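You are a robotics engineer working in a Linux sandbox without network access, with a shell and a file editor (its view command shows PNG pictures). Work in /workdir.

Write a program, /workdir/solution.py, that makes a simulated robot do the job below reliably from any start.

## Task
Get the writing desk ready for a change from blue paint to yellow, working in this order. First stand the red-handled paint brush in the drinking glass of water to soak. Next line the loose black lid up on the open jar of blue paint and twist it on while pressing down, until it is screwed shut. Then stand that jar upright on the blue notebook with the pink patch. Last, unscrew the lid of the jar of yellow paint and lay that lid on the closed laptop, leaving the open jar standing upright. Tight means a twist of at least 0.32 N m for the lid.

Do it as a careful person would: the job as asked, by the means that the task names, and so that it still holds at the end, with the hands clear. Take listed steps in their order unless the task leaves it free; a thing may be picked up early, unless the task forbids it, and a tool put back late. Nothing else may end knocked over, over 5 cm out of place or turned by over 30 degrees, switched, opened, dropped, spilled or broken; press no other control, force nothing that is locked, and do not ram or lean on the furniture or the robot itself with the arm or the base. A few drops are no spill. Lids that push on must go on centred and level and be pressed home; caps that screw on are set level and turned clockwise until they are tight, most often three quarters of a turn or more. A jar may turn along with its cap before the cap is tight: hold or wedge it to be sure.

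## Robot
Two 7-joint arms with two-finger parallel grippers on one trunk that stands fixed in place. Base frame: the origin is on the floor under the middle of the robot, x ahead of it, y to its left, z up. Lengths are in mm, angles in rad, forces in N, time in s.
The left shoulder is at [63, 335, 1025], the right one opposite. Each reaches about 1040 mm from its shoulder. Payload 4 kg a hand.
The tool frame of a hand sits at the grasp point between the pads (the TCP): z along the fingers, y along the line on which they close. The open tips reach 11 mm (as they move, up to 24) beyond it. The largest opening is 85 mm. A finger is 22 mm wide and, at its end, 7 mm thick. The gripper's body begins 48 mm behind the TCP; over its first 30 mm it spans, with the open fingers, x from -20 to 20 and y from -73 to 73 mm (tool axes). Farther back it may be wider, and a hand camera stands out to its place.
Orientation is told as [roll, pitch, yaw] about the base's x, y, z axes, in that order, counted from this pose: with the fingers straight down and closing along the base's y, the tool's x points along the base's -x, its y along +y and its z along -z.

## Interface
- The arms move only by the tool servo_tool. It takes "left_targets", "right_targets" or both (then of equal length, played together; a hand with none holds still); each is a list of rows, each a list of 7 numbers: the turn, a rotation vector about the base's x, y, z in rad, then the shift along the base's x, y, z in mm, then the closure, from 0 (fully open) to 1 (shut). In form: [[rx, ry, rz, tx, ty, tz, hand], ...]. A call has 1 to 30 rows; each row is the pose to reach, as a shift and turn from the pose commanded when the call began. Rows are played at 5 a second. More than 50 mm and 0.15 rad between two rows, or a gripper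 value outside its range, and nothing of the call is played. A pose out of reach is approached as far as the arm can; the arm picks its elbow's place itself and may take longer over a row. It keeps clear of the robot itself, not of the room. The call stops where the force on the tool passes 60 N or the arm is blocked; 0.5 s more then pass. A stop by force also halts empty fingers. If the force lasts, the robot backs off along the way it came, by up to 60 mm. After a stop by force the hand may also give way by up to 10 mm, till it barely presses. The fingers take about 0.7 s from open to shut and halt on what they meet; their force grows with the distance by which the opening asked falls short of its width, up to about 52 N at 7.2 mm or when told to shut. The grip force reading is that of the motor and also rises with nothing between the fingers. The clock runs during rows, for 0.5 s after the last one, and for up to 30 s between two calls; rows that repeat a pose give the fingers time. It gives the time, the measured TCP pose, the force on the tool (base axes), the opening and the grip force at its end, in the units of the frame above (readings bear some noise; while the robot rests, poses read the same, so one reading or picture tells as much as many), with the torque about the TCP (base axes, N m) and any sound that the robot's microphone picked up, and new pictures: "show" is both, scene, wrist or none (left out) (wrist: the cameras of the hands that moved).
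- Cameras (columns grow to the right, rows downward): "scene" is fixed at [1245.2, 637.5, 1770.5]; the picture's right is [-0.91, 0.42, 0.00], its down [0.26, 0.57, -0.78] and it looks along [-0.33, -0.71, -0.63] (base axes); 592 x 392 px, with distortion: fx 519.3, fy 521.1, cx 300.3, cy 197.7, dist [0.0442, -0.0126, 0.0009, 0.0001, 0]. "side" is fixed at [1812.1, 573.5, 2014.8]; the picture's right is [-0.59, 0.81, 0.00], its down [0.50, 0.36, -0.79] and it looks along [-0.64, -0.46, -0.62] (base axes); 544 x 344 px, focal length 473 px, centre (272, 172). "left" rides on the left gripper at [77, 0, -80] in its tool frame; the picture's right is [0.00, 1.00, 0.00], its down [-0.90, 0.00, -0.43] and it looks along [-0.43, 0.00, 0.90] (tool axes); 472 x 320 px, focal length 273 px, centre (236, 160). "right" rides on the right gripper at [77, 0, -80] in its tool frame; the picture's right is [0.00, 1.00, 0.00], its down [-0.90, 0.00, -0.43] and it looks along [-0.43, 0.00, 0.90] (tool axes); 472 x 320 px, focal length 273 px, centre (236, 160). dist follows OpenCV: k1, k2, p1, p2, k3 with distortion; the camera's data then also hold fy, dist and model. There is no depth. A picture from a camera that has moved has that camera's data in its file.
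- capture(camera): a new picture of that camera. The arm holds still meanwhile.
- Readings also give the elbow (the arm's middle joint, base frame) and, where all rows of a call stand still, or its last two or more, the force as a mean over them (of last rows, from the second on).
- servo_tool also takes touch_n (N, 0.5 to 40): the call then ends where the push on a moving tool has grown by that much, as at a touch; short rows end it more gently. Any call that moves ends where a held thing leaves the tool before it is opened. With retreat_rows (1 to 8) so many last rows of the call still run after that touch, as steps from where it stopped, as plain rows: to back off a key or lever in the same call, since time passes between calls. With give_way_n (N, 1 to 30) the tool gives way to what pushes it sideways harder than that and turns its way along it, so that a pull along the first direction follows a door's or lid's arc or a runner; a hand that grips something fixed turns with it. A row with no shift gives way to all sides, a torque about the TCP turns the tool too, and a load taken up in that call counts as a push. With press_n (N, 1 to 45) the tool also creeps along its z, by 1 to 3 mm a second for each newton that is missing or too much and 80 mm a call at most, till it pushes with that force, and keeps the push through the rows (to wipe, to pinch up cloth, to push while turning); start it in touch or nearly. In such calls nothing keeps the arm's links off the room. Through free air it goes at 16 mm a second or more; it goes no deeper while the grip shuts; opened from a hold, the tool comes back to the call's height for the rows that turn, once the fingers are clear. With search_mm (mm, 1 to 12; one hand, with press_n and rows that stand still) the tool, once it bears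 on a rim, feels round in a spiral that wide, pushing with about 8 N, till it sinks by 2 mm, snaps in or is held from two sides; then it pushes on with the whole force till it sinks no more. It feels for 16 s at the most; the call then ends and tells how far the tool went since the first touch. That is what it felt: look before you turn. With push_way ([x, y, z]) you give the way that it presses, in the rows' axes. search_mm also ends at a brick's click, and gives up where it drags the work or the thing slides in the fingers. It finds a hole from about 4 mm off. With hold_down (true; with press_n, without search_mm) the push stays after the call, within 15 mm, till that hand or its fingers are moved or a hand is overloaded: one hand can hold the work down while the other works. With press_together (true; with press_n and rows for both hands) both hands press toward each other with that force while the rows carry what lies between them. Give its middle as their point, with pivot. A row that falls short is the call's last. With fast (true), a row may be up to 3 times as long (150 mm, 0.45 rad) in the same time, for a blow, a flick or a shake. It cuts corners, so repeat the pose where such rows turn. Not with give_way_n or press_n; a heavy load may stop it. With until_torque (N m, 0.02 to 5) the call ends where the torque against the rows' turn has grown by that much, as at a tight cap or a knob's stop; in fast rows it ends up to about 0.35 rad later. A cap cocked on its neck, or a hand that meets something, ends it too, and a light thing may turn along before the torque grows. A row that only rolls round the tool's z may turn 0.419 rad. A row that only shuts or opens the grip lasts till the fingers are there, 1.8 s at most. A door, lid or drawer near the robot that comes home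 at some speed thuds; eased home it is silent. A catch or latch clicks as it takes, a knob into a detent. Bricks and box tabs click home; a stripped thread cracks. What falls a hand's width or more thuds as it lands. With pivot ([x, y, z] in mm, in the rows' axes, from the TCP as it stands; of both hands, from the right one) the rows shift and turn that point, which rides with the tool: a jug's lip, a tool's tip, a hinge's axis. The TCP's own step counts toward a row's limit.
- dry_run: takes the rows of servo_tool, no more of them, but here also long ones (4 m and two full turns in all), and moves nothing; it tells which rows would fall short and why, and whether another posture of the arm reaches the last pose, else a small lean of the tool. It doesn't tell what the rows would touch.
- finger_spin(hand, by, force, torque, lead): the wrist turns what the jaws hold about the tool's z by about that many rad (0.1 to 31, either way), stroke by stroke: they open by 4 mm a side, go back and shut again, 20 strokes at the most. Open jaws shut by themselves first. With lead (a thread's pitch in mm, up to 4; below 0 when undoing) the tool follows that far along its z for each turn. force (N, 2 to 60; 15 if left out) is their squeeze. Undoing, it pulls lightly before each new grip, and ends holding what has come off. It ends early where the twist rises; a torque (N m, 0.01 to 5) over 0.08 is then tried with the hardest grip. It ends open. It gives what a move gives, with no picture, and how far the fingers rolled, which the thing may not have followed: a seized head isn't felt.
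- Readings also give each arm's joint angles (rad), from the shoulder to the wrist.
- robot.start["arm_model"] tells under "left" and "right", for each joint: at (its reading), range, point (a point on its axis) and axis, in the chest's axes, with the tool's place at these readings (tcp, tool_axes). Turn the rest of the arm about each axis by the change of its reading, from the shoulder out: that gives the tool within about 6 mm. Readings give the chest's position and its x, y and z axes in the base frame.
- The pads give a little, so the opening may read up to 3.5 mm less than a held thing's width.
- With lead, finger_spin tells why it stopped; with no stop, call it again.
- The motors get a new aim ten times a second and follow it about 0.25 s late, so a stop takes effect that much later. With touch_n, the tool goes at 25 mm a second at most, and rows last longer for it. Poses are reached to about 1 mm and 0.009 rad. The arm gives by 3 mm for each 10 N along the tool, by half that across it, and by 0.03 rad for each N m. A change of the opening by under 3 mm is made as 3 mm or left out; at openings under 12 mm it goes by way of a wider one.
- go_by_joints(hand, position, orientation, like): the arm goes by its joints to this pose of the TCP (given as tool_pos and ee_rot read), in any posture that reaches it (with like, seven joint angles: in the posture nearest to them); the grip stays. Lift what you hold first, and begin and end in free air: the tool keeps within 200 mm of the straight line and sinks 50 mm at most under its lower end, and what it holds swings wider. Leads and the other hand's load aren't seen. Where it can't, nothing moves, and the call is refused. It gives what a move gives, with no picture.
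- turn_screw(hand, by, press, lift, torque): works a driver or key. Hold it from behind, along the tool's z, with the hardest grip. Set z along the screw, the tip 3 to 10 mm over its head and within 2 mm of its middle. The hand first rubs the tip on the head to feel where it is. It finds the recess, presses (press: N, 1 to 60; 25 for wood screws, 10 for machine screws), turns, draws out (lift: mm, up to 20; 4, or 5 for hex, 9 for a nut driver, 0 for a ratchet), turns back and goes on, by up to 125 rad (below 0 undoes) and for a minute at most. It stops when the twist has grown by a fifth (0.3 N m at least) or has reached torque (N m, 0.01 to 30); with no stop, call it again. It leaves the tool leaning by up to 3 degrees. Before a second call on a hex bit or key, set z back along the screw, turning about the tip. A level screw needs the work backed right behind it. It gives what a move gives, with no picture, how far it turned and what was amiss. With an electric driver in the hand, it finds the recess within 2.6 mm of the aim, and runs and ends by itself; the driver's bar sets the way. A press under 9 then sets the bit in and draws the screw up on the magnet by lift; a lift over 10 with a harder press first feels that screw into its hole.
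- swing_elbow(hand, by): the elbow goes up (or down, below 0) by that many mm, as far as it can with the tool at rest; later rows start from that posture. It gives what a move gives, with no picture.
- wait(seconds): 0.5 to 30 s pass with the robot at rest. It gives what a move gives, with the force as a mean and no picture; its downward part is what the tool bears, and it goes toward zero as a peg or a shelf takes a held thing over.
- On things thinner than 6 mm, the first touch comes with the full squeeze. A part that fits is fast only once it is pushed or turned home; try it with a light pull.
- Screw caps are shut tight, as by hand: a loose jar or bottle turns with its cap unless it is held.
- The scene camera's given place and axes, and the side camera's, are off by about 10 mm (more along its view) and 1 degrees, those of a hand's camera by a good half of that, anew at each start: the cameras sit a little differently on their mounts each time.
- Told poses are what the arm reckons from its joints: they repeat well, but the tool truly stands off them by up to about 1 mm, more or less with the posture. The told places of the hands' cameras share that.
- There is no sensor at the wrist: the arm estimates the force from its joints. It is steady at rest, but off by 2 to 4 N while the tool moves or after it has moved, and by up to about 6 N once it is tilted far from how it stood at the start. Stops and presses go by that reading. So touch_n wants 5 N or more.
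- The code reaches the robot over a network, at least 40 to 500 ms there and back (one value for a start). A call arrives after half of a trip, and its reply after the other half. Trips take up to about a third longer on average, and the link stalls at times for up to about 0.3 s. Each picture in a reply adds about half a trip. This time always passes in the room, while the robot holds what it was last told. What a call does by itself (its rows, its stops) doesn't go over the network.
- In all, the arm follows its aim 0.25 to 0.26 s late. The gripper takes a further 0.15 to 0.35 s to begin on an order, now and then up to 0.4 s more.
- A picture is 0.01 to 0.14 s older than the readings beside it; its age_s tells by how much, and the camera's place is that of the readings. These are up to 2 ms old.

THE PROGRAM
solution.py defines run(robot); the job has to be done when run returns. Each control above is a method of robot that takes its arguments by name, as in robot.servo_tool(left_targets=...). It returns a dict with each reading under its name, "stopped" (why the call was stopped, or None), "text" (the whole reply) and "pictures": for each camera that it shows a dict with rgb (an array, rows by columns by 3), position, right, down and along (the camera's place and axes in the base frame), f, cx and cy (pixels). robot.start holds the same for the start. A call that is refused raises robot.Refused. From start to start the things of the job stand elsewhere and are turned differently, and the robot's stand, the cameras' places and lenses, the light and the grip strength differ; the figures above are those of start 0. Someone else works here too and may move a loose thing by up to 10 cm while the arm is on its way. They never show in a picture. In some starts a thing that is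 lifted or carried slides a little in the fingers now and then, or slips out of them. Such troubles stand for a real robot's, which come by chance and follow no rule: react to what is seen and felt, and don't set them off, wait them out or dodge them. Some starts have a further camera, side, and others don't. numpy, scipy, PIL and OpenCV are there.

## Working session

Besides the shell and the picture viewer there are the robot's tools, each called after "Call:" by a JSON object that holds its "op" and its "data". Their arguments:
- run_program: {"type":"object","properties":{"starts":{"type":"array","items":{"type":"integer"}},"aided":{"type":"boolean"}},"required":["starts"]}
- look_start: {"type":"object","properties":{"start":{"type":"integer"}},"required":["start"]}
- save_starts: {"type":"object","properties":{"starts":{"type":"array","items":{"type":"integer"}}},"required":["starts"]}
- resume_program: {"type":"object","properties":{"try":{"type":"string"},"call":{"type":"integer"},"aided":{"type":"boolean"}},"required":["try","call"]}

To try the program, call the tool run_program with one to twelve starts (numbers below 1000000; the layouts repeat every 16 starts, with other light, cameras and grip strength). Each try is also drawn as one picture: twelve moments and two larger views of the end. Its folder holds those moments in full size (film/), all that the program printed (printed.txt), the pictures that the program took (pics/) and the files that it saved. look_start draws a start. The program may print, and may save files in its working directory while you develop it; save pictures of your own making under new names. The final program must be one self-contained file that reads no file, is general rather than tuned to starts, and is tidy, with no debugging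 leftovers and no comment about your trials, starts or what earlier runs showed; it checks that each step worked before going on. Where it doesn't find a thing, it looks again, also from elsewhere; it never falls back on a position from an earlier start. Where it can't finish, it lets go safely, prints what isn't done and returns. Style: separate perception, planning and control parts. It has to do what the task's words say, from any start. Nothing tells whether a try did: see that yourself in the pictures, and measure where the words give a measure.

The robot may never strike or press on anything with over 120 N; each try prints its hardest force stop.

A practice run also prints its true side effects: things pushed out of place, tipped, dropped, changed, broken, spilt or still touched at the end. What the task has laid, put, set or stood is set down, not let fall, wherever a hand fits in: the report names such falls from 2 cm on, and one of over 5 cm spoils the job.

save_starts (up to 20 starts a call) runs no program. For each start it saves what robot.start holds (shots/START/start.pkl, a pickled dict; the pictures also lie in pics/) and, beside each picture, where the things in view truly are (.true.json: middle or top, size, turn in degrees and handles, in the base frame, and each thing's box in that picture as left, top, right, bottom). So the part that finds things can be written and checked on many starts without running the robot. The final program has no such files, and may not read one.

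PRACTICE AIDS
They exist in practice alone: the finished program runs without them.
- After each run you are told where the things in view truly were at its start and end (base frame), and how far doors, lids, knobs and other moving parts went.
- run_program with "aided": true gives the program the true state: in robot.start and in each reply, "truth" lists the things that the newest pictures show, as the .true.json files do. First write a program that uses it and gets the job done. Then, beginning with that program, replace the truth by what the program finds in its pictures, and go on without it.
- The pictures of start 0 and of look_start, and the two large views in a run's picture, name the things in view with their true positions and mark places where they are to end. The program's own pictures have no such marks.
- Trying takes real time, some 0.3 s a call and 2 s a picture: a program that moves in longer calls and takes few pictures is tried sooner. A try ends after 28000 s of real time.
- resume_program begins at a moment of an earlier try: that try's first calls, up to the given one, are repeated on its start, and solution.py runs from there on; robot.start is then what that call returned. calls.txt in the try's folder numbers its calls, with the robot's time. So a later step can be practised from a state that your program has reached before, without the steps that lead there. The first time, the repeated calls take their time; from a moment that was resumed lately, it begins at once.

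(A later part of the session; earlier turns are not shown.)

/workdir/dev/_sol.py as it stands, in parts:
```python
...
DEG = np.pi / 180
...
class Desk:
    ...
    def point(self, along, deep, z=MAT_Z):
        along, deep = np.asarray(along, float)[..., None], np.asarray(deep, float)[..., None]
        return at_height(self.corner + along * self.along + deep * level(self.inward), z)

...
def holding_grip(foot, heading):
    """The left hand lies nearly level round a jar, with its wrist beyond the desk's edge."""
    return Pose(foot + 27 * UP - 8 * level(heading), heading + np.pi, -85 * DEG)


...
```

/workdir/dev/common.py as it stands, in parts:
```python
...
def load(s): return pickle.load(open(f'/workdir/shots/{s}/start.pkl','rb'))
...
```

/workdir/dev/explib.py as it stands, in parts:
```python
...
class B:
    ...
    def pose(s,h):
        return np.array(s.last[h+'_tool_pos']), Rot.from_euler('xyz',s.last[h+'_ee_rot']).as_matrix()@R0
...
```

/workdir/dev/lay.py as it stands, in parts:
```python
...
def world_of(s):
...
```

```bash
cd /workdir; cat dev/src/p3_planning.py; cat dev/lib.py dev/lay.py dev/t3.py dev/ds.py
```

```text
# ======================================================================================
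# Planning: clearance, grips, routes and the place where a jar is worked on
# ======================================================================================

SHOULDERS = {"left": np.array([63.0, 335.0, 1025.0]), "right": np.array([63.0, -335.0, 1025.0])}
WRIST_TO_TOOL, ARM_SPAN = 309.3, (270.0, 716.0)  # the span is from shoulder to wrist
HEADINGS = np.arange(-130, 111, 10) * DEG  # those that the right wrist turns to
AMPLE = 20.0  # more clearance than this makes no difference
STANDOFF = 90.0  # a hand takes its last look from so far behind a grip
JAR_OPENING, LID_OPENING, BRUSH_OPENING, REGRIP_OPENING = 78.0, 68.0, 26.0, 61.0
BRUSH_GRIP, BRUSH_LEAN = 175.0, 15 * DEG  # where it is held, from its tip; how it leans into the glass

# Low and high corners (along, deep, height) in the desk's frame, with room to spare
DESK_TOP = [(0, 0, 600), (1400, 440, MAT_Z)]
FURNITURE = [[(-5, 235, 700), (255, 440, 810)],  # tray
             [(-10, 260, 700), (120, 440, 1400)],  # lamp's arm
             [(0, 215, 1095), (240, 440, 1400)],  # lamp's head
             [(-400, 412, 700), (1400, 600, 1800)],  # wall, with what hangs on it
             [(-400, 352, 1095), (1400, 600, 1800)],  # shelves
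             [(-600, -120, 600), (-120, 600, 1070)],  # window sill and plants
             [(950, 0, 700), (1400, 440, 920)],  # far end of the desk
             [(370, -590, 400), (870, -395, 950)]]  # chair's back


def reachable(side, poses):
    span = length(poses.backed(WRIST_TO_TOOL).p - SHOULDERS[side])
    return (span > ARM_SPAN[0]) & (span < ARM_SPAN[1])


def rings(middles, radius):
    return (middles[:, None] + radius * level(np.arange(12) * 30 * DEG)).reshape(-1, 3)


@lru_cache(maxsize=None)
def hand_points(opening):
    """Points on the outside of hand and wrist, in the tool's frame."""
    points = [rings(-np.arange(95, 200, 26)[:, None] * UP, 40), rings(-np.arange(230, 370, 33)[:, None] * UP, 50)]
    for low, high in hand_boxes(opening):
        steps = (np.linspace(a, b, 2 + int((b - a) / 24)) for a, b in zip(low, high))
        points.append(np.stack(np.meshgrid(*steps), -1).reshape(-1, 3))
    return np.concatenate(points)


def outline_of(world, name):
    """Points on the outside of a thing that can be carried."""
    if name == "brush":
        return world.brush.at(np.linspace(0, BRUSH_LENGTH, 25))
    radius, heights = (LID_RADIUS, [0, LID_HEIGHT]) if name == "lid" else (JAR_RADIUS, [0, 22, 44, 66])
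    return rings(getattr(world, name) + np.array(heights)[:, None] * UP, radius)


def distance_from(gaps):
    """The signed distance from a solid, given the gap along each of its axes."""
    return length(np.maximum(gaps, 0)) + np.minimum(gaps.max(-1), 0)


class Obstacles:
    """What a hand and its load keep clear of. Tops that things rest on may be come close to."""

    MARGIN, TOP_MARGIN = 5.0, 1.5

    def __init__(self, world, without=(), hand=None):
        desk = Frame(at_height(world.desk.corner, 0), np.stack([world.desk.along, level(world.desk.inward), UP], -1))
        self.tops, self.blocks, self.posts = [(desk, DESK_TOP)], [(desk, box) for box in FURNITURE], []
        for slab in filter(None, (world.notebook, world.laptop)):
            half = np.array(slab.size) / 2 + self.MARGIN
            frame = Frame(slab.top, Rotation.from_rotvec(slab.heading * UP).as_matrix())
            self.tops.append((frame, [(*-half, -30), (*half, 0)]))
        for name, radius, height in (("glass", GLASS_RADIUS + 3, GLASS_HEIGHT + 3), ("lid", LID_RADIUS, LID_HEIGHT),
                                     ("blue_jar", JAR_RADIUS, CAPPED_HEIGHT), ("yellow_jar", JAR_RADIUS, CAPPED_HEIGHT)):
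            if name not in without and getattr(world, name) is not None:
                self.posts.append((getattr(world, name) + height / 2 * UP, radius, height / 2))
        if "brush" not in without and world.brush is not None:
            start, size = (140, 18) if world.brush.standing else (0, 8)
            self.posts += [(point, size, size) for point in world.brush.at(np.arange(start, BRUSH_LENGTH + 1, 20))]
        if hand is not None:
            pose, opening = hand
            wrist = [[(-40, -40, -200), (40, 40, -95)], [(-50, -50, -370), (50, 50, -200)]]
            self.blocks += [(pose, box) for box in (*hand_boxes(opening), *wrist)]

    def clearance(self, poses, points):
        """The room left round points of the tool's frame at each pose; below 0 is too near."""
        placed = np.float32(poses.to_base(points)).reshape(-1, len(points), 3)
        lowest, highest = placed.min(0), placed.max(0)

        def gap(low, high, gaps_of):
            near = np.all((highest > low - 2 * AMPLE) & (lowest < high + 2 * AMPLE), -1)
            return distance_from(gaps_of(placed[:, near])).min(-1, initial=2 * AMPLE)

        def box_gap(frame, box):
            (low, high), corners = np.float32(box), frame.to_base(corners_of(np.array([box]))[0])
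            return gap(corners.min(0), corners.max(0), lambda p: abs(frame.to_own(p) - (low + high) / 2) - (high - low) / 2)

        def post_gap(middle, radius, half):
            size = np.array([radius, radius, half])
            return gap(middle - size, middle + size,
                       lambda p: np.stack([apart(p, middle) - radius, abs(p[..., 2] - middle[2]) - half], -1))

        room = np.min([box_gap(*block) for block in self.blocks] + [post_gap(*post) for post in self.posts], 0)
        above = np.min([box_gap(*top) for top in self.tops], 0) - self.TOP_MARGIN
        return np.where(above < 0, above, np.minimum(room - self.MARGIN, AMPLE)).reshape(poses.heading.shape)

    def room(self, side, poses, points):
        """As clearance, with poses out of the arm's reach counted as blocked."""
        room, within = np.full(poses.heading.shape, -np.inf), reachable(side, poses)
        if within.any():
            room[within] = self.clearance(poses[within], points)
        return room

    def approach_room(self, side, grips, opening, standoff=STANDOFF):
        """The least room of an open hand on its way in to each grip."""
        return np.min([self.room(side, grips.backed(back), hand_points(opening))
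                       for back in np.linspace(0, standoff, 4)], 0)


def jar_grip(foot, heading, tilt):
    return Pose(foot + 37 * UP, heading, tilt)


def lid_grip(foot, heading, tilt):
    """The lid's axis runs through the pads near their lowest point, just above the lid's edge."""
    pose, across = Pose(foot, heading, tilt), 11 * np.minimum(1, np.asarray(tilt) / (45 * DEG))[..., None]
    rise = 2.5 + (11 - across) * np.sin(pose.tilt)[..., None]
    return pose.shifted(across * pose.R[..., 0] + rise * UP).backed(tip_reach(2 * LID_RADIUS))


def holding_grip(foot, heading):
    """The left hand lies nearly level round a jar, with its wrist beyond the desk's edge."""
    return Pose(foot + 27 * UP - 8 * level(heading), heading + np.pi, -85 * DEG)


def lid_on(jar):
    """The foot of a lid that is screwed onto this jar."""
    return jar + (CAPPED_HEIGHT - LID_HEIGHT) * UP


def looking_pose(target, heading, tilt, distance):
    """The pose from which a hand's camera has the target in the middle of its picture."""
    pose = Pose(target, heading, tilt)
    return pose.shifted(-pose.R @ (np.array([77.0, 0, -80]) + distance * np.array([-0.43, 0, 0.903])))


def plan_travel(side, start, goal, obstacles, points):
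    """Waypoints from start to goal: straight, or up, across and down again."""
    routes = [[goal]]
    for height in np.arange(max(start.p[2], goal.p[2]), 1130, 45):
        up, over = (pose.shifted((height - pose.p[2]) * UP) for pose in (start, goal))
        for pulled in (0, 60, 140):
            inward = [pose.shifted(pulled * unit(at_height(SHOULDERS[side] - pose.p, 0))) for pose in (up, over)]
            routes += [[*inward, goal], [inward[0], goal], [inward[1], goal]]
    ends = [float(obstacles.clearance(pose, points)) for pose in (start, goal)]
    for wanted in (min(12.0, *ends) - 0.5, min(0.0, *ends) - 0.5):
        for route in routes:
            poses = sampled([start, *route], 12, 0.08)
            if np.all(obstacles.room(side, poses, points)[2:] >= wanted):
                return route
    raise Trouble(f"no free way for the {side} hand")


def ranked_grips(grip_at, foot, tilts, opening, obstacles):
    """The free grips on a round thing, best first: roomy, upright and easy on the wrist."""
    grips = grip_at(foot, *np.meshgrid(HEADINGS, tilts))
    room = obstacles.approach_room("right", grips, opening)
    merit = room - 0.15 * grips.tilt / DEG - 0.04 * abs(grips.heading / DEG + 10)
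    order = np.argsort(-merit, None)[:np.sum(room >= 0)]
    return [grips[index] for index in zip(*np.unravel_index(order, merit.shape)) if room[index] >= 0]


def plan_carry(world, name, grip, obstacles, opening, cost_of, lifts):
    """A low way for a round thing to a good place, so that it would not fall far if it slipped.

    cost_of(foot) rates the places, inf where one will not do. The way is searched on a lattice of
    places and headings. Gives the waypoints and the new foot, or None.
    """
    foot, step = getattr(world, name), 15.0
    width = 2 * (LID_RADIUS if name == "lid" else JAR_RADIUS)
    points = np.r_[hand_points(width), grip.to_own(outline_of(world, name))]
    axes, origin = [], []
    for here, (low, high), spacing in zip((grip.heading, *world.desk.coordinates(foot)),
                                          (HEADINGS[[0, -1]], (35, 900), (34, 400)), (15 * DEG, step, step)):
        below, above = (max(0, int(gap / spacing)) for gap in (here - low, high - here))
        axes.append(here + spacing * np.arange(-below, above + 1))
        origin.append(below)
    feet = world.desk.point(*np.meshgrid(*axes[1:], indexing="ij"))
    feet[..., 2] = world.surface(feet)
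    costs = np.array([[cost_of(place) for place in row] for row in feet])
    turned = grip.turned((axes[0] - grip.heading)[:, None, None], foot)
    landed = turned.shifted(feet - foot)
    for lift in lifts if np.isfinite(costs).any() else ():
        poses = turned.shifted(at_height(feet, max(MAT_Z + lift, foot[2] + 8)) - foot)
        room = np.array([obstacles.room("right", poses[turn], points) for turn in range(len(axes[0]))])
        room[tuple(origin)] = max(room[tuple(origin)], 0)
        distances, previous = shortest_ways(room, origin, (2 * step, step, step))
        totals = distances + costs
        for goal in zip(*np.unravel_index(np.argsort(totals, None)[:300], totals.shape)):
            if not np.isfinite(totals[goal]):
                break
            if (obstacles.clearance(landed[goal].shifted(3 * UP), points) >= 0
                    and obstacles.approach_room("right", landed[goal], opening) >= 2):
                nodes = [np.ravel_multi_index(goal, room.shape)]
                while previous[nodes[-1]] >= 0:
                    nodes.append(previous[nodes[-1]])
                return [poses[np.unravel_index(node, room.shape)] for node in reversed(nodes)], feet[goal[1:]]
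    return None


def shortest_ways(room, origin, spacing):
    """Distances from the origin through the free nodes of a lattice; narrow places count more."""
    index, toll = np.arange(room.size).reshape(room.shape), 1 + 4 * ramp(room.ravel(), AMPLE, 0)
    starts, ends, weights = [], [], []
    for move in ((1, 0, 0), (0, 1, 0), (0, 0, 1), (0, 1, 1), (0, 1, -1)):
        a, b = (index[tuple(slice(max(0, -way * d), size - max(0, way * d)) for d, size in zip(move, room.shape))].ravel()
                for way in (1, -1))
        free = (room.flat[a] >= 0) & (room.flat[b] >= 0)
        starts.append(a[free])
        ends.append(b[free])
        weights.append(length(np.multiply(move, spacing)) * (toll[a] + toll[b])[free] / 2)
    graph = sparse.csr_matrix((np.concatenate(weights), (np.concatenate(starts), np.concatenate(ends))), (room.size,) * 2)
    distances, previous = dijkstra(graph, False, index[tuple(origin)], return_predecessors=True)
    return distances.reshape(room.shape), previous


@dataclass
class Station:
    """How a jar is worked on where it stands: the left hand's grip, the right hand's tilt and sweep."""
    hold: Pose
    tilt: float
    sweep: tuple  # the lowest and the highest heading

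    @property
    def span(self):
        return self.sweep[1] - self.sweep[0]


def plan_station(world, name, tilts):
    """The station with the first of the tilts that leaves a useful sweep; None if there is none."""
    jar = getattr(world, name)
    holds = holding_grip(jar, world.desk.inward + np.array([0, -12, 12, -24, 24]) * DEG)
    room = Obstacles(world, [name]).approach_room("left", holds, JAR_OPENING)
    if room.max() < 0:
        return None
    hold = holds[np.argmax(np.minimum(room, 6))]
    obstacles = Obstacles(world, [name], (hold, 2 * JAR_RADIUS))
    headings = np.arange(HEADINGS[0], HEADINGS[-1], 5 * DEG)
    for tilt in tilts:
        grips = lid_grip(lid_on(jar), headings, tilt)
        runs, count = ndimage.label(obstacles.approach_room("right", grips, LID_OPENING) >= 1)
        if count:
            sweep = headings[runs == 1 + np.argmax(np.bincount(runs)[1:])][[0, -1]]
            if sweep[1] - sweep[0] > 38 * DEG:
                return Station(hold, tilt, tuple(sweep))
    return None


def plan_soak(world):
    """The pose in which the brush stands in the glass, leaning away from the work to come."""
    grip = brush_grip(world.brush)
    headings = np.arange(-80, 61, 5) * DEG
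    poses = soaking_pose(world.glass, headings, Brush(*grip.to_own(np.array([world.brush.tip, world.brush.end]))))
    points = np.r_[hand_points(BRUSH_OPENING), grip.to_own(outline_of(world, "brush"))]
    obstacles = Obstacles(world, ["brush", "glass"])
    room = np.min([obstacles.room("right", poses.shifted(rise * UP), points) for rise in (0, 70, 140)]
                  + [obstacles.approach_room("right", poses, BRUSH_OPENING)], 0)
    ends = world.glass + 90 * level(headings)
    away = sum(np.minimum(apart(ends, jar), 200) for jar in (world.blue_jar, world.yellow_jar))
    merit = np.where(room >= 0, 5 * room + away + 0.5 * np.minimum(world.desk.coordinates(ends)[1], 280), -np.inf)
    if not np.isfinite(merit.max()):
        raise Trouble("there is no room for the hand at the glass")
    return headings[np.argmax(merit - 0.2 * abs(headings / DEG + 10))]


def brush_grip(brush):
    """Fingers straight down on a brush that lies, the camera toward the end of its handle."""
    return Pose(brush.at(BRUSH_GRIP), heading_of(brush.axis)).backed(tip_reach(2 * BRUSH_RADIUS) - BRUSH_RADIUS + 1)


def soaking_pose(glass, heading, held):
    """The hand's pose with the tip of the brush (given in the tool's frame) just over the glass's floor."""
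    tip = glass + (GLASS_FLOOR + 3) * UP - 5 * level(heading)
    pose = Pose(tip, heading, np.pi / 2 - BRUSH_LEAN - np.arctan2(-held.axis[2], held.axis[0]))
    return pose.shifted(-pose.R @ held.tip)
import glob,sys,types
src=''.join(open(f).read() for f in sorted(glob.glob('/workdir/dev/src/p*.py')))
open('/workdir/dev/_sol.py','w').write(src)
from _sol import *
from ds import *
np.set_printoptions(precision=1,suppress=True,linewidth=170)
CAM=Frame([77.,0,-80],np.array([[0,1,0],[-0.9026,0,-0.4305],[-0.4305,0,0.9026]]).T)
def hand_of(c):
    R=np.stack([c['right'],c['down'],c['along']],-1)@CAM.R.T; return Frame(c['position']-R@CAM.p,R)
def view(c,w=85,mount=None):
    return View(c,list(hand_of(c).to_base(corners_of(hand_boxes(w)[:7]))),mount)
from lib import *
def world_of(s):
    T=truth(s); f=lambda n,g=lambda t:True:[t for t in T if t['name']==n and g(t)]
    C=lambda t,z=761.:at_height(t.get('centre',t.get('top')),z)
    nb=f('notebook')[0]; desk=Desk(np.zeros(3),-45*DEG); desk.corner=at_height(C(nb)-120*desk.along-135*level(desk.inward),760)
    lap=f('laptop')[0]; W=World(desk,Slab(C(nb,772),nb['yaw']*DEG+np.pi/2,NOTEBOOK_SIZE),Slab(C(lap,778),lap['yaw']*DEG,LAPTOP_SIZE))
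    W.notebook.heading=nb['yaw']*DEG
    W.glass=C((f('drinking glass')+f('water glass')+[dict(centre=[825,-371,0])])[0]); W.lid=desk.point(280,81); W.yellow_jar=desk.point(510,90)
    W.blue_jar=C([t for t in f('paint jar') if apart(C(t),W.yellow_jar)>10][0]); W.brush=Brush(desk.point(75,-42,776.2),desk.point(75,198,776.2)); W.capped=frozenset(['yellow_jar'])
    return W
if __name__=='__main__':
    import time
    for s in range(16):
        W=world_of(s); t=time.time(); ab=lambda p:tuple(int(round(float(x))) for x in W.desk.coordinates(p))
        h=plan_soak(W); tip=W.glass+9*UP-15*level(h); W.brush=Brush(tip,tip+240*unit(W.glass+125*UP+35*level(h)-tip))
        o=f'{s} g{ab(W.glass)} b{ab(W.blue_jar)} lean {h/DEG:.0f} '
        st=plan_station(W,'blue_jar',[0]); o+=f'blue in place {st and np.array(st.sweep)/DEG} '
        W2=replace(W,blue_jar=W.notebook.top,lid=None)
        for tl in(0,15,25,35,45):
            st=plan_station(W2,'yellow_jar',[tl*DEG]); o+=f' t{tl} {st and np.round(np.array(st.sweep)/DEG).astype(int)}'
        G=W.desk.grid((400,1000),(0,440),5,778); G=G[W.laptop.inset(G)>45]; P=G[np.argmin(apart(G,SHOULDERS['right']))]
        az=heading_of(P-SHOULDERS['right']); o+=f' lap tilt {[t for t in range(0,70,5) if reachable("right",lid_grip(P,az,t*DEG))][:1]}'
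        print(o,round(time.time()-t,1))
from lib import *
import time
A=ALL(); X={}
def sc(S,look,feet,p):
    s=pattern_scores(S,look,feet,look.headings).max(0); return f'{s.max():.2f}/{s[apart(feet,p)>(45 if look.reach<100 else 120)].max():.2f}'
for D in A:
    t=time.time(); T=D['truth']; C=lambda k:np.array(T[k]['centre'])
    R=[s for s in D['shots'] if s['side']=='right']
    raw=[view(D['start']['right'])]+[view(s['pic'],s['w']) for s in R[:6]]
    d0=find_desk([view(D['start']['left'])]+raw[:2]); t1=time.time()
    m=calibrate(raw); X[D['name']]=m; V=[view(s['pic'],s['w'],m) for s in R]; S=V[1:6]; t2=time.time()
    desk=find_desk(V[:6]); W=World(desk); t3=time.time()
    G=desk.grid((-60,1000),(-90,440),4)
    nb=find(S,NOTEBOOK,G); lap=find(S,LAPTOP,G); t4=time.time()
    W.notebook=Slab(at_height(nb[0],772),nb[1],NOTEBOOK_SIZE); W.laptop=Slab(at_height(lap[0],778),lap[1],LAPTOP_SIZE)
    f=lambda d:f'{(d.corner-D["corner"])[:2]} {d.inward/DEG:.1f}'
    g=lambda s,k:f'{(s[0]-C(k))[:2]} {(s[1]/DEG-T[k]["yaw"]+45)%90-45:.1f}'
    Gb=desk.grid((-120,500),(-150,440),2,772); br=find(S,BRUSH,Gb); b2=find_near([V[10]],BRUSH,*br); t5=time.time()
    print(D['name'],'desk',f(d0),f(desk),'nb',sc(S,NOTEBOOK,G,nb[0]),g(nb,'notebook'),'lap',sc(S,LAPTOP,G,lap[0]),g(lap,'laptop'),'br',sc(S,BRUSH,Gb,br[0]),g(br,'brush'),g(b2,'brush'),round(br[1]/DEG))
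    feet=desk.grid((-20,1000),(-20,460),3); feet[...,2]=W.surface(feet); out=''
    for k,look,i in(('lid',LID,9),('cap',CAPPED_JAR,6),('blue',BLUE_JAR,7),('glass',GLASS,8)):
        p=find(S,look,feet)[0]; q=find_near([V[i]],look,p)[0]
        out+=f' {k} {sc(S,look,feet,p)} {(p-C(k))[:2]}{(q-C(k))[:2]}'
    print('   ',out,np.diff([t,t1,t2,t3,t4,t5]))

from common import *
def dataset(d):
    D=pickle.load(open(d+'/data.pkl','rb')); fs=[f for f in sorted(glob.glob(d+'/pics/*.png')) if '/000_' not in f]
    shots=[dict(tag=t,side=s,w=w,pic=pic(f),file=f) for (t,s,w,_),f in zip(D['data'],fs)]
    T=[t for x in D['data'] for t in x[3]]
    def find(n,f=lambda t:True): return [t for t in T if t['name']==n and f(t)][-1]
    tr=dict(blue=find('paint jar',lambda t:abs(t['yaw']-135)>.5),yellow=find('paint jar',lambda t:abs(t['yaw']-135)<=.5),lid=find('lid',lambda t:t['centre'][2]<790),cap=find('lid',lambda t:t['centre'][2]>790),glass=find('drinking glass'),laptop=find('laptop'),notebook=find('notebook'),brush=find('paint brush'))
    start={k:pic(f'{d}/pics/000_{k}.png') for k in('left','right','scene')}
    return dict(shots=shots,truth=tr,corner=D['corner'],start=start,name=d.split('start')[-1])
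ALL=lambda:[dataset(d) for d in sorted(glob.glob('/workdir/runs/009_*')+glob.glob('/workdir/runs/010_*'))]
```

```bash
cd /workdir; cat dev/explib.py; cat dev/e7.py; cat dev/common.py; cat dev/sh.py; cat runs/007_start7/calls.txt | head -60
```

```text
import numpy as np, cv2, pickle, time
from scipy.spatial.transform import Rotation as Rot
R0=np.diag([-1.,1.,-1.])
def rz(a): return Rot.from_rotvec([0,0,a]).as_matrix()
def ry(a): return Rot.from_rotvec([0,a,0]).as_matrix()
def ori(az,tilt): return rz(az)@ry(-tilt)@R0
class B:
    def __init__(s,robot):
        s.r=robot; s.last=robot.start; s.grip={'left':0.,'right':0.}
        for h in s.grip:
            w=s.last[h+'_grip_width']
            s.grip[h]=0. if w>83 else (1. if s.last[h+'_gripper_force']>10 else 1-w/85)
    def pose(s,h):
        return np.array(s.last[h+'_tool_pos']), Rot.from_euler('xyz',s.last[h+'_ee_rot']).as_matrix()@R0
    def rows(s,h,p,R,step=45,rstep=.14,grip=None):
        p0,Ra=s.pose(h)
        rv=Rot.from_matrix(R@Ra.T).as_rotvec(); d=np.array(p)-p0
        n=max(1,int(np.ceil(max(np.linalg.norm(d)/step,np.linalg.norm(rv)/rstep))))
        g=s.grip[h] if grip is None else grip
        return [[*map(float,rv*(k+1)/n),*map(float,d*(k+1)/n),float(g)] for k in range(n)]
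    def move(s,h,p,R=None,step=45,rstep=.14,grip=None,verbose=False,**kw):
        if R is None: R=s.pose(h)[1]
        if grip is not None: s.grip[h]=grip
        while True:
            rows=s.rows(h,p,R,step,rstep)
            s.last=s.r.servo_tool(**{h+'_targets':rows[:30]},**kw)
            if len(rows)<=30 or s.last['stopped']: break
        q,Q=s.pose(h)
        print('move',h,np.round(p,1),'err',np.round(q-p,1),round(Rot.from_matrix(Q@R.T).magnitude(),3),'F',s.last[h+'_ft_force'],'T',s.last[h+'_ft_torque'],'w',s.last[h+'_grip_width'],s.last[h+'_gripper_force'],'stop',s.last['stopped'],'q',s.last[h+'_joint angles'],s.last[h+'_elbow'])
        if verbose: print(s.last['text'])
        return s.last
    def g(s,h,c,n=2):
        s.grip[h]=c
        s.last=s.r.servo_tool(**{h+'_targets':[[0,0,0,0,0,0,float(c)]]*n})
        print('grip',h,c,'w',s.last[h+'_grip_width'],s.last[h+'_gripper_force'],'F',s.last[h+'_ft_force'],s.last['stopped'])
    def cap(s,c):
        r=s.r.capture(camera=c); return r
def extra(r):
    return ' | '.join(l for l in r['text'].split('\n') if not l.startswith(('left_','right_','chest')))
def rig_move(robot,side,last,route,step=45,turn=.12,c=0.):
    R=Rotation.from_euler('xyz',last[side+'_ee_rot']).as_matrix()@np.diag([-1.,1,-1]); cur=Pose(last[side+'_tool_pos'],R)
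    S=sampled([cur]+route,step,turn)
    for i in range(0,len(S),24):
        R=Rotation.from_euler('xyz',last[side+'_ee_rot']).as_matrix()@np.diag([-1.,1,-1]); cur=Pose(last[side+'_tool_pos'],R)
        rows=[[*map(float,cur.turn_to(S[k])),*map(float,S[k].p-cur.p),c] for k in range(i,min(i+24,len(S)))]
        last=robot.servo_tool(**{side+'_targets':rows})
    e=length(np.array(last[side+'_tool_pos'])-route[-1].p)
    if e>3 or last['stopped']: print('SHORT',side,np.round(route[-1].p),round(e),last['stopped'],last[side+'_joint angles'])
    return last
def aimed(target,heading,tilt,dist):
    R=hand_axes(heading,tilt); return Pose(target-dist*R@np.array([-.43,0,.903])-R@np.array([77,0,-80.]),R)
def run(robot):
    import pickle
    T=robot.start['truth']; nb=np.array([t for t in T if t['name']=='notebook'][0]['centre'])
    desk=Desk(np.zeros(3),-45*DEG); desk.corner=at_height(nb-120*desk.along-135*level(desk.inward),0)
    data=[]
    def cap(side,last,tag):
        r=robot.capture(camera=side); data.append((tag,side,last[side+'_grip_width'],r['truth']))
    e=Rotation.from_matrix(hand_axes(-50*DEG,80*DEG)@np.diag([-1.,1,-1])).as_euler('xyz')
    last=robot.go_by_joints(hand='left',position=[650.,80.,1050.],orientation=list(map(float,e)),like=[0.6,0.8,0,1.9,0,-0.9,0])
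    print(last['left_joint angles'])
    hub=np.array([430,-370,1080.])
    last=rig_move(robot,'right',last,[Pose(hub,hand_axes(-180*DEG))]); cap('right',last,'hub')
    last=rig_move(robot,'right',last,[Pose(hub,hand_axes(-90*DEG))])
    for (a,b),h,t,d in[((130,100),-10,25,400),((350,170),-45,45,420),((370,200),40,25,400),((520,170),10,35,410),((720,220),15,52,480)]:
        last=rig_move(robot,'right',last,[aimed(desk.point(a,b),h*DEG,t*DEG,d)]); cap('right',last,'survey')
    T=[t for d in data for t in d[3]]
    def find(n,f=lambda t:True): return np.array([t for t in T if t['name']==n and f(t)][-1].get('centre'))
    blue=find('paint jar',lambda t:abs(t['yaw']-135)>.5); yel=find('paint jar',lambda t:abs(t['yaw']-135)<=.5); lid=find('lid',lambda t:t['centre'][2]<790); gl=find('drinking glass')
    last=rig_move(robot,'right',last,[Pose(at_height(yel,990),hand_axes(10*DEG,30*DEG)).shifted(-100*level(10*DEG))])
    for tag,P,h,t,d in[('yellow',yel+[0,0,30],10,35,200),('blue',blue+[0,0,20],0,40,230),('glass',gl,-10,35,290),('lid',lid,-30,0,250)]:
        last=rig_move(robot,'right',last,[aimed(P,h*DEG,t*DEG,d)]); cap('right',last,tag)
    last=rig_move(robot,'right',last,[Pose(desk.point(75,130,900),hand_axes(-45*DEG))],c=0.7); cap('right',last,'brush')
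    last=rig_move(robot,'right',last,[Pose(hub,hand_axes(-45*DEG))])
    last=rig_move(robot,'left',last,[Pose(at_height(gl,980)-330*level(-70*DEG),hand_axes(-70*DEG,92*DEG))]); cap('left',last,'obs')
    last=rig_move(robot,'left',last,[Pose(at_height(yel,900)-170*level(-45*DEG),hand_axes(-45*DEG,75*DEG))]); cap('left',last,'pre')
    last=rig_move(robot,'left',last,[Pose(at_height(yel,810)-110*level(-45*DEG),hand_axes(-45*DEG,80*DEG))]); cap('left',last,'hold')
    pickle.dump(dict(data=data,corner=desk.corner),open('data.pkl','wb'))
import pickle, json, glob, os, numpy as np, cv2
def load(s): return pickle.load(open(f'/workdir/shots/{s}/start.pkl','rb'))
def truth(s):
    out=[]
    for f in sorted(glob.glob(f'/workdir/shots/{s}/pics/*.true.json')):
        for t in json.load(open(f))['things']:
            k=(t['name'],tuple(t.get('centre',t.get('top'))))
            if k not in [o[0] for o in out]: out.append((k,t))
    return [o[1] for o in out]
def sheet(ims,cols,path,scale=1):
    h=max(i.shape[0] for i in ims); w=max(i.shape[1] for i in ims)
    rows=(len(ims)+cols-1)//cols
    S=np.zeros((rows*h,cols*w,3),np.uint8)
    for k,i in enumerate(ims):
        if i.ndim==2: i=np.dstack([i]*3)
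        S[k//cols*h:k//cols*h+i.shape[0],k%cols*w:k%cols*w+i.shape[1]]=i
    if scale!=1: S=cv2.resize(S,None,fx=scale,fy=scale,interpolation=cv2.INTER_CUBIC)
    cv2.imwrite(path,S[...,::-1])
def pic(path):
    d=json.load(open(path[:-4]+'.json')); 
    for k in('position','right','down','along'): d[k]=np.array(d[k])
    d['rgb']=cv2.imread(path)[...,::-1].copy(); return d
def proj(c,P):
    P=np.asarray(P,float)-c['position']; z=P@c['along']
    x,y=P@c['right']/z,P@c['down']/z
    if 'dist' in c:
        k1,k2,p1,p2,_=c['dist']; r=x*x+y*y; g=1+k1*r+k2*r*r
        x,y=x*g+2*p1*x*y+p2*(r+2*x*x), y*g+p1*(r+2*y*y)+2*p2*x*y
    return np.stack([c['cx']+c['f']*x,c['cy']+c.get('fy',c['f'])*y],-1)
def ortho(c,o,a,b,ar,br,res=1.0,grid=None,gamma=1):
    A,Bb=np.meshgrid(np.arange(ar[0],ar[1],res),np.arange(br[0],br[1],res))
    P=np.array(o)+A[...,None]*np.array(a)+Bb[...,None]*np.array(b)
    uv=proj(c,P).astype(np.float32)-0.5
    im=cv2.remap(c['rgb'],uv[...,0],uv[...,1],cv2.INTER_CUBIC)
    if gamma!=1: im=(255*(im/255.)**gamma).astype(np.uint8)
    if grid:
        for x in range(int(np.ceil(ar[0]/grid))*grid,int(ar[1]),grid):
            i=int((x-ar[0])/res); im[:,i]=im[:,i]*0.6+np.array([0,100,0]); cv2.putText(im,str(x),(i+1,10),0,0.33,(255,255,0),1)
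        for y in range(int(np.ceil(br[0]/grid))*grid,int(br[1]),grid):
            i=int((y-br[0])/res); im[i]=im[i]*0.6+np.array([0,100,0]); cv2.putText(im,str(y),(1,i-1),0,0.33,(255,255,0),1)
    return im
import sys,glob,cv2
from common import *
# usage: sh.py out cols scale files...
out,cols,scale=sys.argv[1],int(sys.argv[2]),float(sys.argv[3])
ims=[]
for f in sys.argv[4:]:
    im=cv2.imread(f)[...,::-1].copy()
    cv2.putText(im,os.path.basename(f)[:-4],(3,12),0,0.4,(255,255,0),1)
    ims.append(im)
sheet(ims,cols,'/workdir/view/'+out+'.png',scale)
1 9.9 s go_by_joints
2 11.6 s servo_tool
3 11.8 s capture
4 16.0 s servo_tool
5 17.6 s servo_tool
6 19.0 s servo_tool
7 21.4 s servo_tool
8 21.5 s capture
9 23.6 s servo_tool
10 24.9 s servo_tool
11 25.0 s capture
12 26.8 s servo_tool
13 27.0 s capture
14 28.5 s servo_tool
15 31.0 s servo_tool
16 31.3 s capture
17 32.9 s servo_tool
18 33.0 s capture
19 33.4 s capture
20 35.3 s servo_tool
21 35.5 s capture
22 35.8 s capture
23 37.1 s wait
24 38.0 s servo_tool
25 38.9 s servo_tool
26 39.1 s capture
27 42.4 s servo_tool
28 42.6 s capture
29 44.2 s servo_tool
30 45.7 s servo_tool
31 47.2 s servo_tool
32 47.5 s capture
33 50.1 s servo_tool
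34 52.2 s servo_tool
35 54.2 s servo_tool
36 55.8 s servo_tool
37 57.2 s servo_tool
38 58.8 s servo_tool
39 59.0 s capture
40 61.8 s servo_tool
41 63.9 s servo_tool
42 66.1 s servo_tool
43 67.6 s servo_tool
44 69.1 s servo_tool
45 70.7 s servo_tool
46 70.9 s capture
47 72.2 s wait
48 73.5 s servo_tool
49 74.8 s servo_tool
50 76.1 s servo_tool
51 76.3 s capture
52 77.7 s servo_tool
53 79.0 s servo_tool
54 80.3 s servo_tool
55 80.5 s capture
56 81.9 s servo_tool
57 83.2 s servo_tool
58 84.5 s servo_tool
59 84.7 s capture
60 86.1 s servo_tool
```

Call:
{"op": "look_start", "data": {"start": 9}}

```text
clock: 0.0
left_tool_pos: [455.4, -63.3, 1113.3]
left_ee_rot: [0.0, -0.002, -0.002]
left_ft_force: [0.0, 0.0, 0.0]
left_ft_torque: [0.0, 0.0, 0.0]
left_grip_width: 85.1
left_gripper_force: 0.1
left_joint angles: [0.761, 0.632, -0.051, 0.754, 0.031, 1.754, 2.346]
left_elbow: [243.0, 163.1, 1363.9]
right_tool_pos: [395.8, -486.4, 1110.4]
right_ee_rot: [0.0, 0.0, 0.0]
right_ft_force: [0.0, 0.0, 0.0]
right_ft_torque: [0.0, 0.0, 0.0]
right_grip_width: 85.1
right_gripper_force: 0.0
right_joint angles: [0.099, 0.141, 0.641, 1.522, -0.086, 1.504, -2.601]
right_elbow: [123.8, -330.0, 1441.1]
chest position: [0.1, -0.1, 1024.7]
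chest axes: [[1.0, 0.0, 0.0], [0.0, 1.0, 0.0], [0.0, 0.0, 1.0]]
pictures: runs/011_start9/pics/000_scene.png, runs/011_start9/pics/000_right.png, runs/011_start9/pics/000_left.png, runs/011_start9/pics/000_side.png
```

View /workdir/runs/011_start9/pics/000_scene.png

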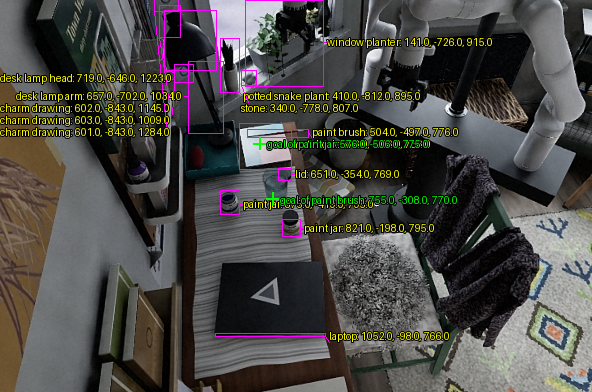

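```bash
cd /workdir; cat dev/e4.py | head -80; cat runs/007_start7/printed.txt | cut -c1-260 | tail -40
```

```text
def tr(b,c='left'):
    r=b.cap(c)
    T=[t for t in r['truth'] if t['name'] in('lid','paint jar') and t['centre'][0]<700]
    print('TRUTH',[(t['name'],t['centre'],t['yaw'],t['tilt']) for t in T]); return T
def show(b,tag):
    r=b.last
    print(tag,r['right_tool_pos'],r['right_ee_rot'],'F',r['right_ft_force'],'T',r['right_ft_torque'],'w',r['right_grip_width'],'| L F',r['left_ft_force'],'T',r['left_ft_torque'],'|',extra(r).split('|',2)[-1])
def run(robot):
    b=B(robot); b.last=robot.wait(seconds=0.5); b.grip={'left':1.,'right':1.}
    p,R=b.pose('right')
    b.move('right',p+[0,0,8]); b.move('right',p+[4,1,8]); tr(b)
    b.move('right',p+[4,1,-16],step=2,touch_n=6); show(b,'touch'); tr(b)
    for k in range(3):
        for j in range(3):
            rows=[[0,0,-0.13*(i+1),0,0,0,1] for i in range(4)]
            b.last=robot.servo_tool(right_targets=rows,press_n=10,until_torque=0.45); show(b,'turn')
            if b.last['stopped']: break
        tr(b)
        if b.last['stopped']: break
        b.g('right',0.28,3)
        p,R=b.pose('right')
        b.move('right',p,ori(np.pi,0),rstep=0.3)
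        b.g('right',1,4)
start [656.1, -312.3, 837.7] 1.698 F [-1.8, 0.4, 1.0] Tz -0.37 w 50.0 | L [0.159, 1.486, 2.519] T -0.24 | clock: 72.2
tight [655.9, -312.3, 837.7] 1.684 F [-1.6, -0.8, 0.8] Tz -0.18 w 50.0 | L [0.159, 1.487, 2.506] T -0.55 | 
tight [656.0, -312.4, 837.8] 1.67 F [-3.2, -1.7, 2.2] Tz 0.27 w 50.0 | L [0.164, 1.485, 2.501] T -1.11 | 
tight [655.8, -312.4, 837.8] 1.651 F [-2.3, -1.6, 2.0] Tz 0.38 w 50.0 | L [0.166, 1.485, 2.498] T -1.16 | 
TRUTH [('paint jar', [656.0, -309.0, 795.0], -152.0, 0), ('lid', [656.0, -309.0, 826.0], -109.0, 0)]
tight [655.8, -312.4, 837.6] 1.626 F [-1.4, -1.5, 2.4] Tz 0.43 w 50.0 | L [0.164, 1.485, 2.494] T -1.16 | 
tight [655.9, -312.4, 837.6] 1.604 F [-1.7, -1.7, 2.6] Tz 0.43 w 50.0 | L [0.166, 1.485, 2.496] T -1.2 | 
tight [655.9, -312.4, 837.9] 1.574 F [-2.2, -2.0, 3.3] Tz 0.63 w 50.0 | L [0.166, 1.485, 2.498] T -1.07 | 
TRUTH [('paint jar', [656.0, -309.0, 795.0], -153.0, 0), ('lid', [656.0, -309.0, 826.0], -113.0, 0)]
tight [655.6, -312.4, 837.7] 1.552 F [-2.0, -3.0, 2.5] Tz 0.69 w 50.0 | L [0.169, 1.485, 2.499] T -1.02 | 
tight [656.0, -312.4, 837.6] 1.529 F [-3.6, -2.4, 2.9] Tz 0.56 w 50.0 | L [0.176, 1.483, 2.506] T -1.02 | 
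tight [655.6, -312.4, 837.5] 1.508 F [-2.5, -2.3, 2.1] Tz 0.72 w 50.0 | L [0.178, 1.483, 2.503] T -1.31 | 
TRUTH [('paint jar', [656.0, -309.0, 795.0], -153.0, 0), ('lid', [656.0, -309.0, 826.0], -117.0, 0)]
tight [655.8, -312.2, 837.6] 1.493 F [-3.1, -2.3, 2.7] Tz 0.9 w 50.0 | L [0.194, 1.484, 2.508] T -1.55 | 
undo [656.0, -312.4, 837.7] 1.513 F [-3.0, -1.5, 2.5] Tz 0.48 w 50.0 | L [0.189, 1.484, 2.519] T -1.02 | 
undo [655.8, -312.4, 837.7] 1.534 F [-1.5, -2.1, 1.7] Tz -0.16 w 50.0 | L [0.175, 1.485, 2.522] T -0.29 | 
undo [656.2, -312.2, 837.7] 1.557 F [0.1, -0.8, 0.9] Tz -0.67 w 50.0 | L [0.157, 1.485, 2.52] T 0.13 | 
TRUTH [('paint jar', [656.0, -308.0, 795.0], -151.0, 0), ('lid', [656.0, -308.0, 826.0], -114.0, 0)]
undo [656.2, -312.2, 837.6] 1.597 F [0.1, -0.3, 0.3] Tz -0.8 w 50.0 | L [0.148, 1.486, 2.513] T 0.15 | 
undo [656.3, -312.2, 837.6] 1.639 F [0.4, 0.0, 0.9] Tz -0.72 w 50.0 | L [0.143, 1.485, 2.508] T 0.16 | 
undo [656.4, -312.1, 837.7] 1.677 F [-0.4, -0.6, 1.2] Tz -0.88 w 50.0 | L [0.139, 1.487, 2.505] T 0.13 | 
TRUTH [('paint jar', [656.0, -308.0, 795.0], -151.0, 0), ('lid', [656.0, -308.0, 826.0], -107.0, 0)]
undo [656.3, -312.0, 837.9] 1.721 F [0.3, -0.4, 1.3] Tz -0.71 w 50.0 | L [0.138, 1.487, 2.501] T 0.07 | 
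undo [656.3, -312.1, 838.0] 1.766 F [0.6, -0.2, 1.7] Tz -0.62 w 50.0 | L [0.136, 1.487, 2.498] T -0.01 | 
undo [656.5, -311.9, 837.9] 1.808 F [1.0, -2.2, 4.2] Tz -0.5 w 50.0 | L [0.131, 1.487, 2.489] T -0.1 | 
TRUTH [('paint jar', [656.0, -308.0, 795.0], -151.0, 0), ('lid', [656.0, -308.0, 826.0], -100.0, 0)]
undo [656.4, -312.0, 838.0] 1.847 F [0.1, -2.3, 2.5] Tz -0.43 w 50.0 | L [0.139, 1.487, 2.496] T -0.29 | 
undo [656.5, -311.9, 837.9] 1.889 F [0.4, -1.4, 5.3] Tz -0.23 w 50.0 | L [0.134, 1.487, 2.49] T -0.36 | 
undo [656.6, -312.0, 838.0] 1.932 F [0.0, -1.8, 2.4] Tz -0.2 w 50.0 | L [0.139, 1.487, 2.492] T -0.45 | 
TRUTH [('paint jar', [656.0, -309.0, 795.0], -151.0, 0), ('lid', [656.0, -308.0, 826.0], -93.0, 0)]
undo [656.7, -311.8, 837.9] 1.974 F [0.0, -1.5, 4.1] Tz -0.21 w 50.0 | L [0.132, 1.487, 2.484] T -0.43 | 
undo [656.7, -312.1, 838.2] 2.016 F [1.1, -0.4, 3.2] Tz -0.26 w 50.0 | L [0.129, 1.487, 2.478] T -0.44 | 
```

```bash
cd /workdir/dev; grep -h -o "stop [^q]*q" ../runs/00[5-7]*/printed.txt | sort | uniq -c; grep -h "touch\|turn" ../runs/006*/printed.txt | cut -c1-400 | sed -n '1p;2p;$p'
cat > ik.py <<'E'
from lib import *
M=load(0)['arm_model']; CH=np.array(load(0)['chest position'])
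def fk(side,q):
    m=M[side]; R=np.eye(3); t=np.zeros(3); pts=[]
    for a,p,ax,qi in zip(m['at'],np.array(m['point']),np.array(m['axis']),q):
        pts.append(R@p+t); Ri=Rotation.from_rotvec(ax*(qi-a)).as_matrix(); t=t+R@(p-Ri@p); R=R@Ri
    return R@np.array(m['tcp'])+t+CH, R@np.array(m['tool_axes']).T, np.array(pts)+CH
def ik(side,pose,q0,q3):
    def f(q):
        p,R,_=fk(side,q); return np.r_[p-pose.p,300*Rotation.from_matrix(R@pose.R.T).as_rotvec(),100*(q[2]-q3)]
    r=optimize.least_squares(f,q0); return r.x,r.cost
if __name__=='__main__':
    print(np.array(M['left']['range']).T); print(fk('left',M['left']['at'])[:2])
    np.set_printoptions(precision=2)
    for s in(0,5,9,10):
      from lay import world_of
      W=world_of(s)
      for a,b in((510,90),(330,70)):
        P=holding_grip(W.desk.point(a,b),-45*DEG); print(s,P.p)
        for q3 in(-1.2,-.8,-.4,0,.4,.8):
            q,c=ik('left',P,[0.3,1.4,q3,1.1,0.4,-.8,3.0],q3); print('  ',q,round(c,2),fk('left',q)[2][3].round())
E
python3 ik.py
```

```text
     13 stop None q
      1 stop stopped in row 12 (right hand): the force on the tool changed by as much as was asked; the commanded pose now lies on the row's line, as far along as the tool got q
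      1 stop stopped in row 6 (right hand): the force on the tool changed by as much as was asked; the commanded pose now lies on the row's line, as far along as the tool got q
touch [656.9, -309.6, 852.3] [-0.002, 0.0, -3.135] F [0.3, 0.4, 1.5] T [0.24, 0.07, -0.03] w 50.0 | L F [4.0, 2.3, -3.1] T [-0.43, -0.53, -0.6] |  stopped in row 12 (right hand): the force on the tool changed by as much as was asked; the commanded pose now lies on the row's line, as far along as the tool got
turn [657.8, -310.5, 851.6] [0.001, 0.003, 2.625] F [-4.7, -3.0, 11.7] T [0.42, -0.22, -0.16] w 50.0 | L F [7.8, 0.9, -2.8] T [-0.53, -0.41, -0.68] |  right joints allow a turn about the tool's z of: [2.967, -4.189]
turn [655.7, -312.5, 837.7] [-0.002, 0.003, 1.696] F [-2.3, 0.4, 1.4] T [0.18, -0.01, -0.33] w 50.0 | L F [3.8, 2.3, -1.9] T [-0.11, -0.49, -0.27] |  stopped in row 4 (right hand): the torque grew by the amount asked; the commanded pose is now the measured one
[[-3.1 -2.2 -3.1  0.  -3.1 -2.  -3.1]
 [ 3.1  2.2  3.1  2.5  3.1  2.   3.1]]
(array([ 543.4,  -13.4, 1064. ]), array([[-1.,  0.,  0.],
       [ 0.,  1., -0.],
       [-0., -0., -1.]]))
0 [ 779.29 -227.75  788.  ]
   [ 0.19  1.79 -1.2   1.01  0.59 -0.55  4.  ] 0.0 [467. 263. 939.]
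   [ 0.28  1.63 -0.8   1.02  0.52 -0.68  3.63] 0.0 [ 466.  222. 1005.]
   [ 0.42  1.52 -0.4   1.02  0.4  -0.79  3.3 ] 0.0 [ 446.  164. 1050.]
   [ 0.59  1.47  0.    1.04  0.25 -0.86  2.99] 0.0 [ 410.  100. 1068.]
   [ 0.77  1.49  0.4   1.05  0.1  -0.9   2.69] 0.0 [ 365.   42. 1055.]
   [ 0.93  1.59  0.8   1.06 -0.06 -0.9   2.37] 0.0 [ 317.   -3. 1013.]
0 [ 637.87 -340.89  788.  ]
   [ 0.43  1.79 -1.2   1.15  0.31 -0.88  4.23] 0.0 [438. 166. 939.]
   [ 0.54  1.61 -0.8   1.15  0.16 -0.94  3.88] 0.0 [ 425.  120. 1015.]
   [ 0.7   1.48 -0.4   1.16  0.01 -0.97  3.54] 0.0 [ 383.   64. 1065.]
   [ 0.9   1.43 -0.    1.17 -0.14 -0.95  3.21] 0.0 [ 324.    8. 1084.]
   [ 1.1   1.46  0.4   1.18 -0.27 -0.89  2.88] 0.0 [ 256.  -39. 1070.]
   [ 1.28  1.57  0.8   1.19 -0.37 -0.8   2.53] 0.0 [ 190.  -70. 1023.]
5 [ 708.29 -156.75  788.  ]
   [-0.04  1.82 -1.2   1.45  0.52 -0.76  4.23] 0.0 [469. 354. 928.]
   [ 0.11  1.57 -0.8   1.45  0.48 -0.93  3.79] 0.0 [ 479.  292. 1028.]
   [ 0.32  1.42 -0.4   1.46  0.38 -1.08  3.41] 0.0 [ 457.  207. 1092.]
   [ 0.56  1.36 -0.    1.47  0.25 -1.18  3.07] 0.0 [ 412.  118. 1114.]
   [ 0.8   1.39  0.4   1.48  0.09 -1.24  2.72] 0.0 [ 353.   37. 1097.]
   [ 1.02  1.53  0.8   1.49 -0.08 -1.24  2.35] 0.0 [ 285.  -25. 1037.]
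5 [ 566.87 -269.89  788.  ]
   [ 0.28  1.84 -1.2   1.55  0.34 -1.15  4.35] 0.0 [454. 225. 920.]
   [ 0.44  1.57 -0.8   1.56  0.18 -1.25  3.93] 0.0 [ 444.  158. 1029.]
   [ 0.66  1.4  -0.4   1.57  0.01 -1.29  3.53] 0.0 [ 390.   79. 1098.]
   [ 0.92  1.34 -0.    1.58 -0.14 -1.26  3.17] 0.0 [ 312.    7. 1122.]
   [ 1.18  1.38  0.4   1.59 -0.28 -1.19  2.81] 0.0 [ 223.  -50. 1103.]
   [ 1.42  1.53  0.8   1.6  -0.38 -1.07  2.42] 0.0 [ 131.  -85. 1039.]
9 [ 814.29 -192.75  788.  ]
   [ 0.13  1.79 -1.2   0.95  0.73 -0.46  3.86] 0.0 [470. 285. 939.]
   [ 0.22  1.64 -0.8   0.95  0.66 -0.61  3.51] 0.0 [ 472.  246. 1001.]
   [ 0.35  1.53 -0.4   0.96  0.52 -0.74  3.2 ] 0.0 [ 457.  190. 1043.]
   [ 0.51  1.49 -0.    0.97  0.37 -0.84  2.91] 0.0 [ 428.  128. 1060.]
   [ 0.68  1.51  0.4   0.98  0.19 -0.9   2.63] 0.0 [ 390.   70. 1048.]
   [ 0.83  1.6   0.8   0.99  0.01 -0.92  2.33] 0.0 [ 348.   24. 1008.]
9 [ 672.87 -305.89  788.  ]
   [ 0.34  1.79 -1.2   1.16  0.36 -0.82  4.21] 0.0 [451. 201. 938.]
   [ 0.45  1.6  -0.8   1.17  0.24 -0.9   3.84] 0.0 [ 442.  154. 1016.]
   [ 0.62  1.48 -0.4   1.18  0.1  -0.95  3.49] 0.0 [ 405.   93. 1067.]
   [ 0.81  1.42  0.    1.19 -0.03 -0.95  3.16] 0.0 [ 351.   32. 1086.]
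   [ 1.01  1.45  0.4   1.2  -0.16 -0.93  2.82] 0.0 [ 286.  -22. 1072.]
   [ 1.19  1.56  0.8   1.21 -0.28 -0.86  2.47] 0.0 [ 222.  -59. 1024.]
10 [ 779.29 -227.75  788.  ]
   [ 0.19  1.79 -1.2   1.01  0.59 -0.55  4.  ] 0.0 [467. 263. 939.]
   [ 0.28  1.63 -0.8   1.02  0.52 -0.68  3.63] 0.0 [ 466.  222. 1005.]
   [ 0.42  1.52 -0.4   1.02  0.4  -0.79  3.3 ] 0.0 [ 446.  164. 1050.]
   [ 0.59  1.47  0.    1.04  0.25 -0.86  2.99] 0.0 [ 410.  100. 1068.]
   [ 0.77  1.49  0.4   1.05  0.1  -0.9   2.69] 0.0 [ 365.   42. 1055.]
   [ 0.93  1.59  0.8   1.06 -0.06 -0.9   2.37] 0.0 [ 317.   -3. 1013.]
10 [ 637.87 -340.89  788.  ]
   [ 0.43  1.79 -1.2   1.15  0.31 -0.88  4.23] 0.0 [438. 166. 939.]
   [ 0.54  1.61 -0.8   1.15  0.16 -0.94  3.88] 0.0 [ 425.  120. 1015.]
   [ 0.7   1.48 -0.4   1.16  0.01 -0.97  3.54] 0.0 [ 383.   64. 1065.]
   [ 0.9   1.43 -0.    1.17 -0.14 -0.95  3.21] 0.0 [ 324.    8. 1084.]
   [ 1.1   1.46  0.4   1.18 -0.27 -0.89  2.88] 0.0 [ 256.  -39. 1070.]
   [ 1.28  1.57  0.8   1.19 -0.37 -0.8   2.53] 0.0 [ 190.  -70. 1023.]
```

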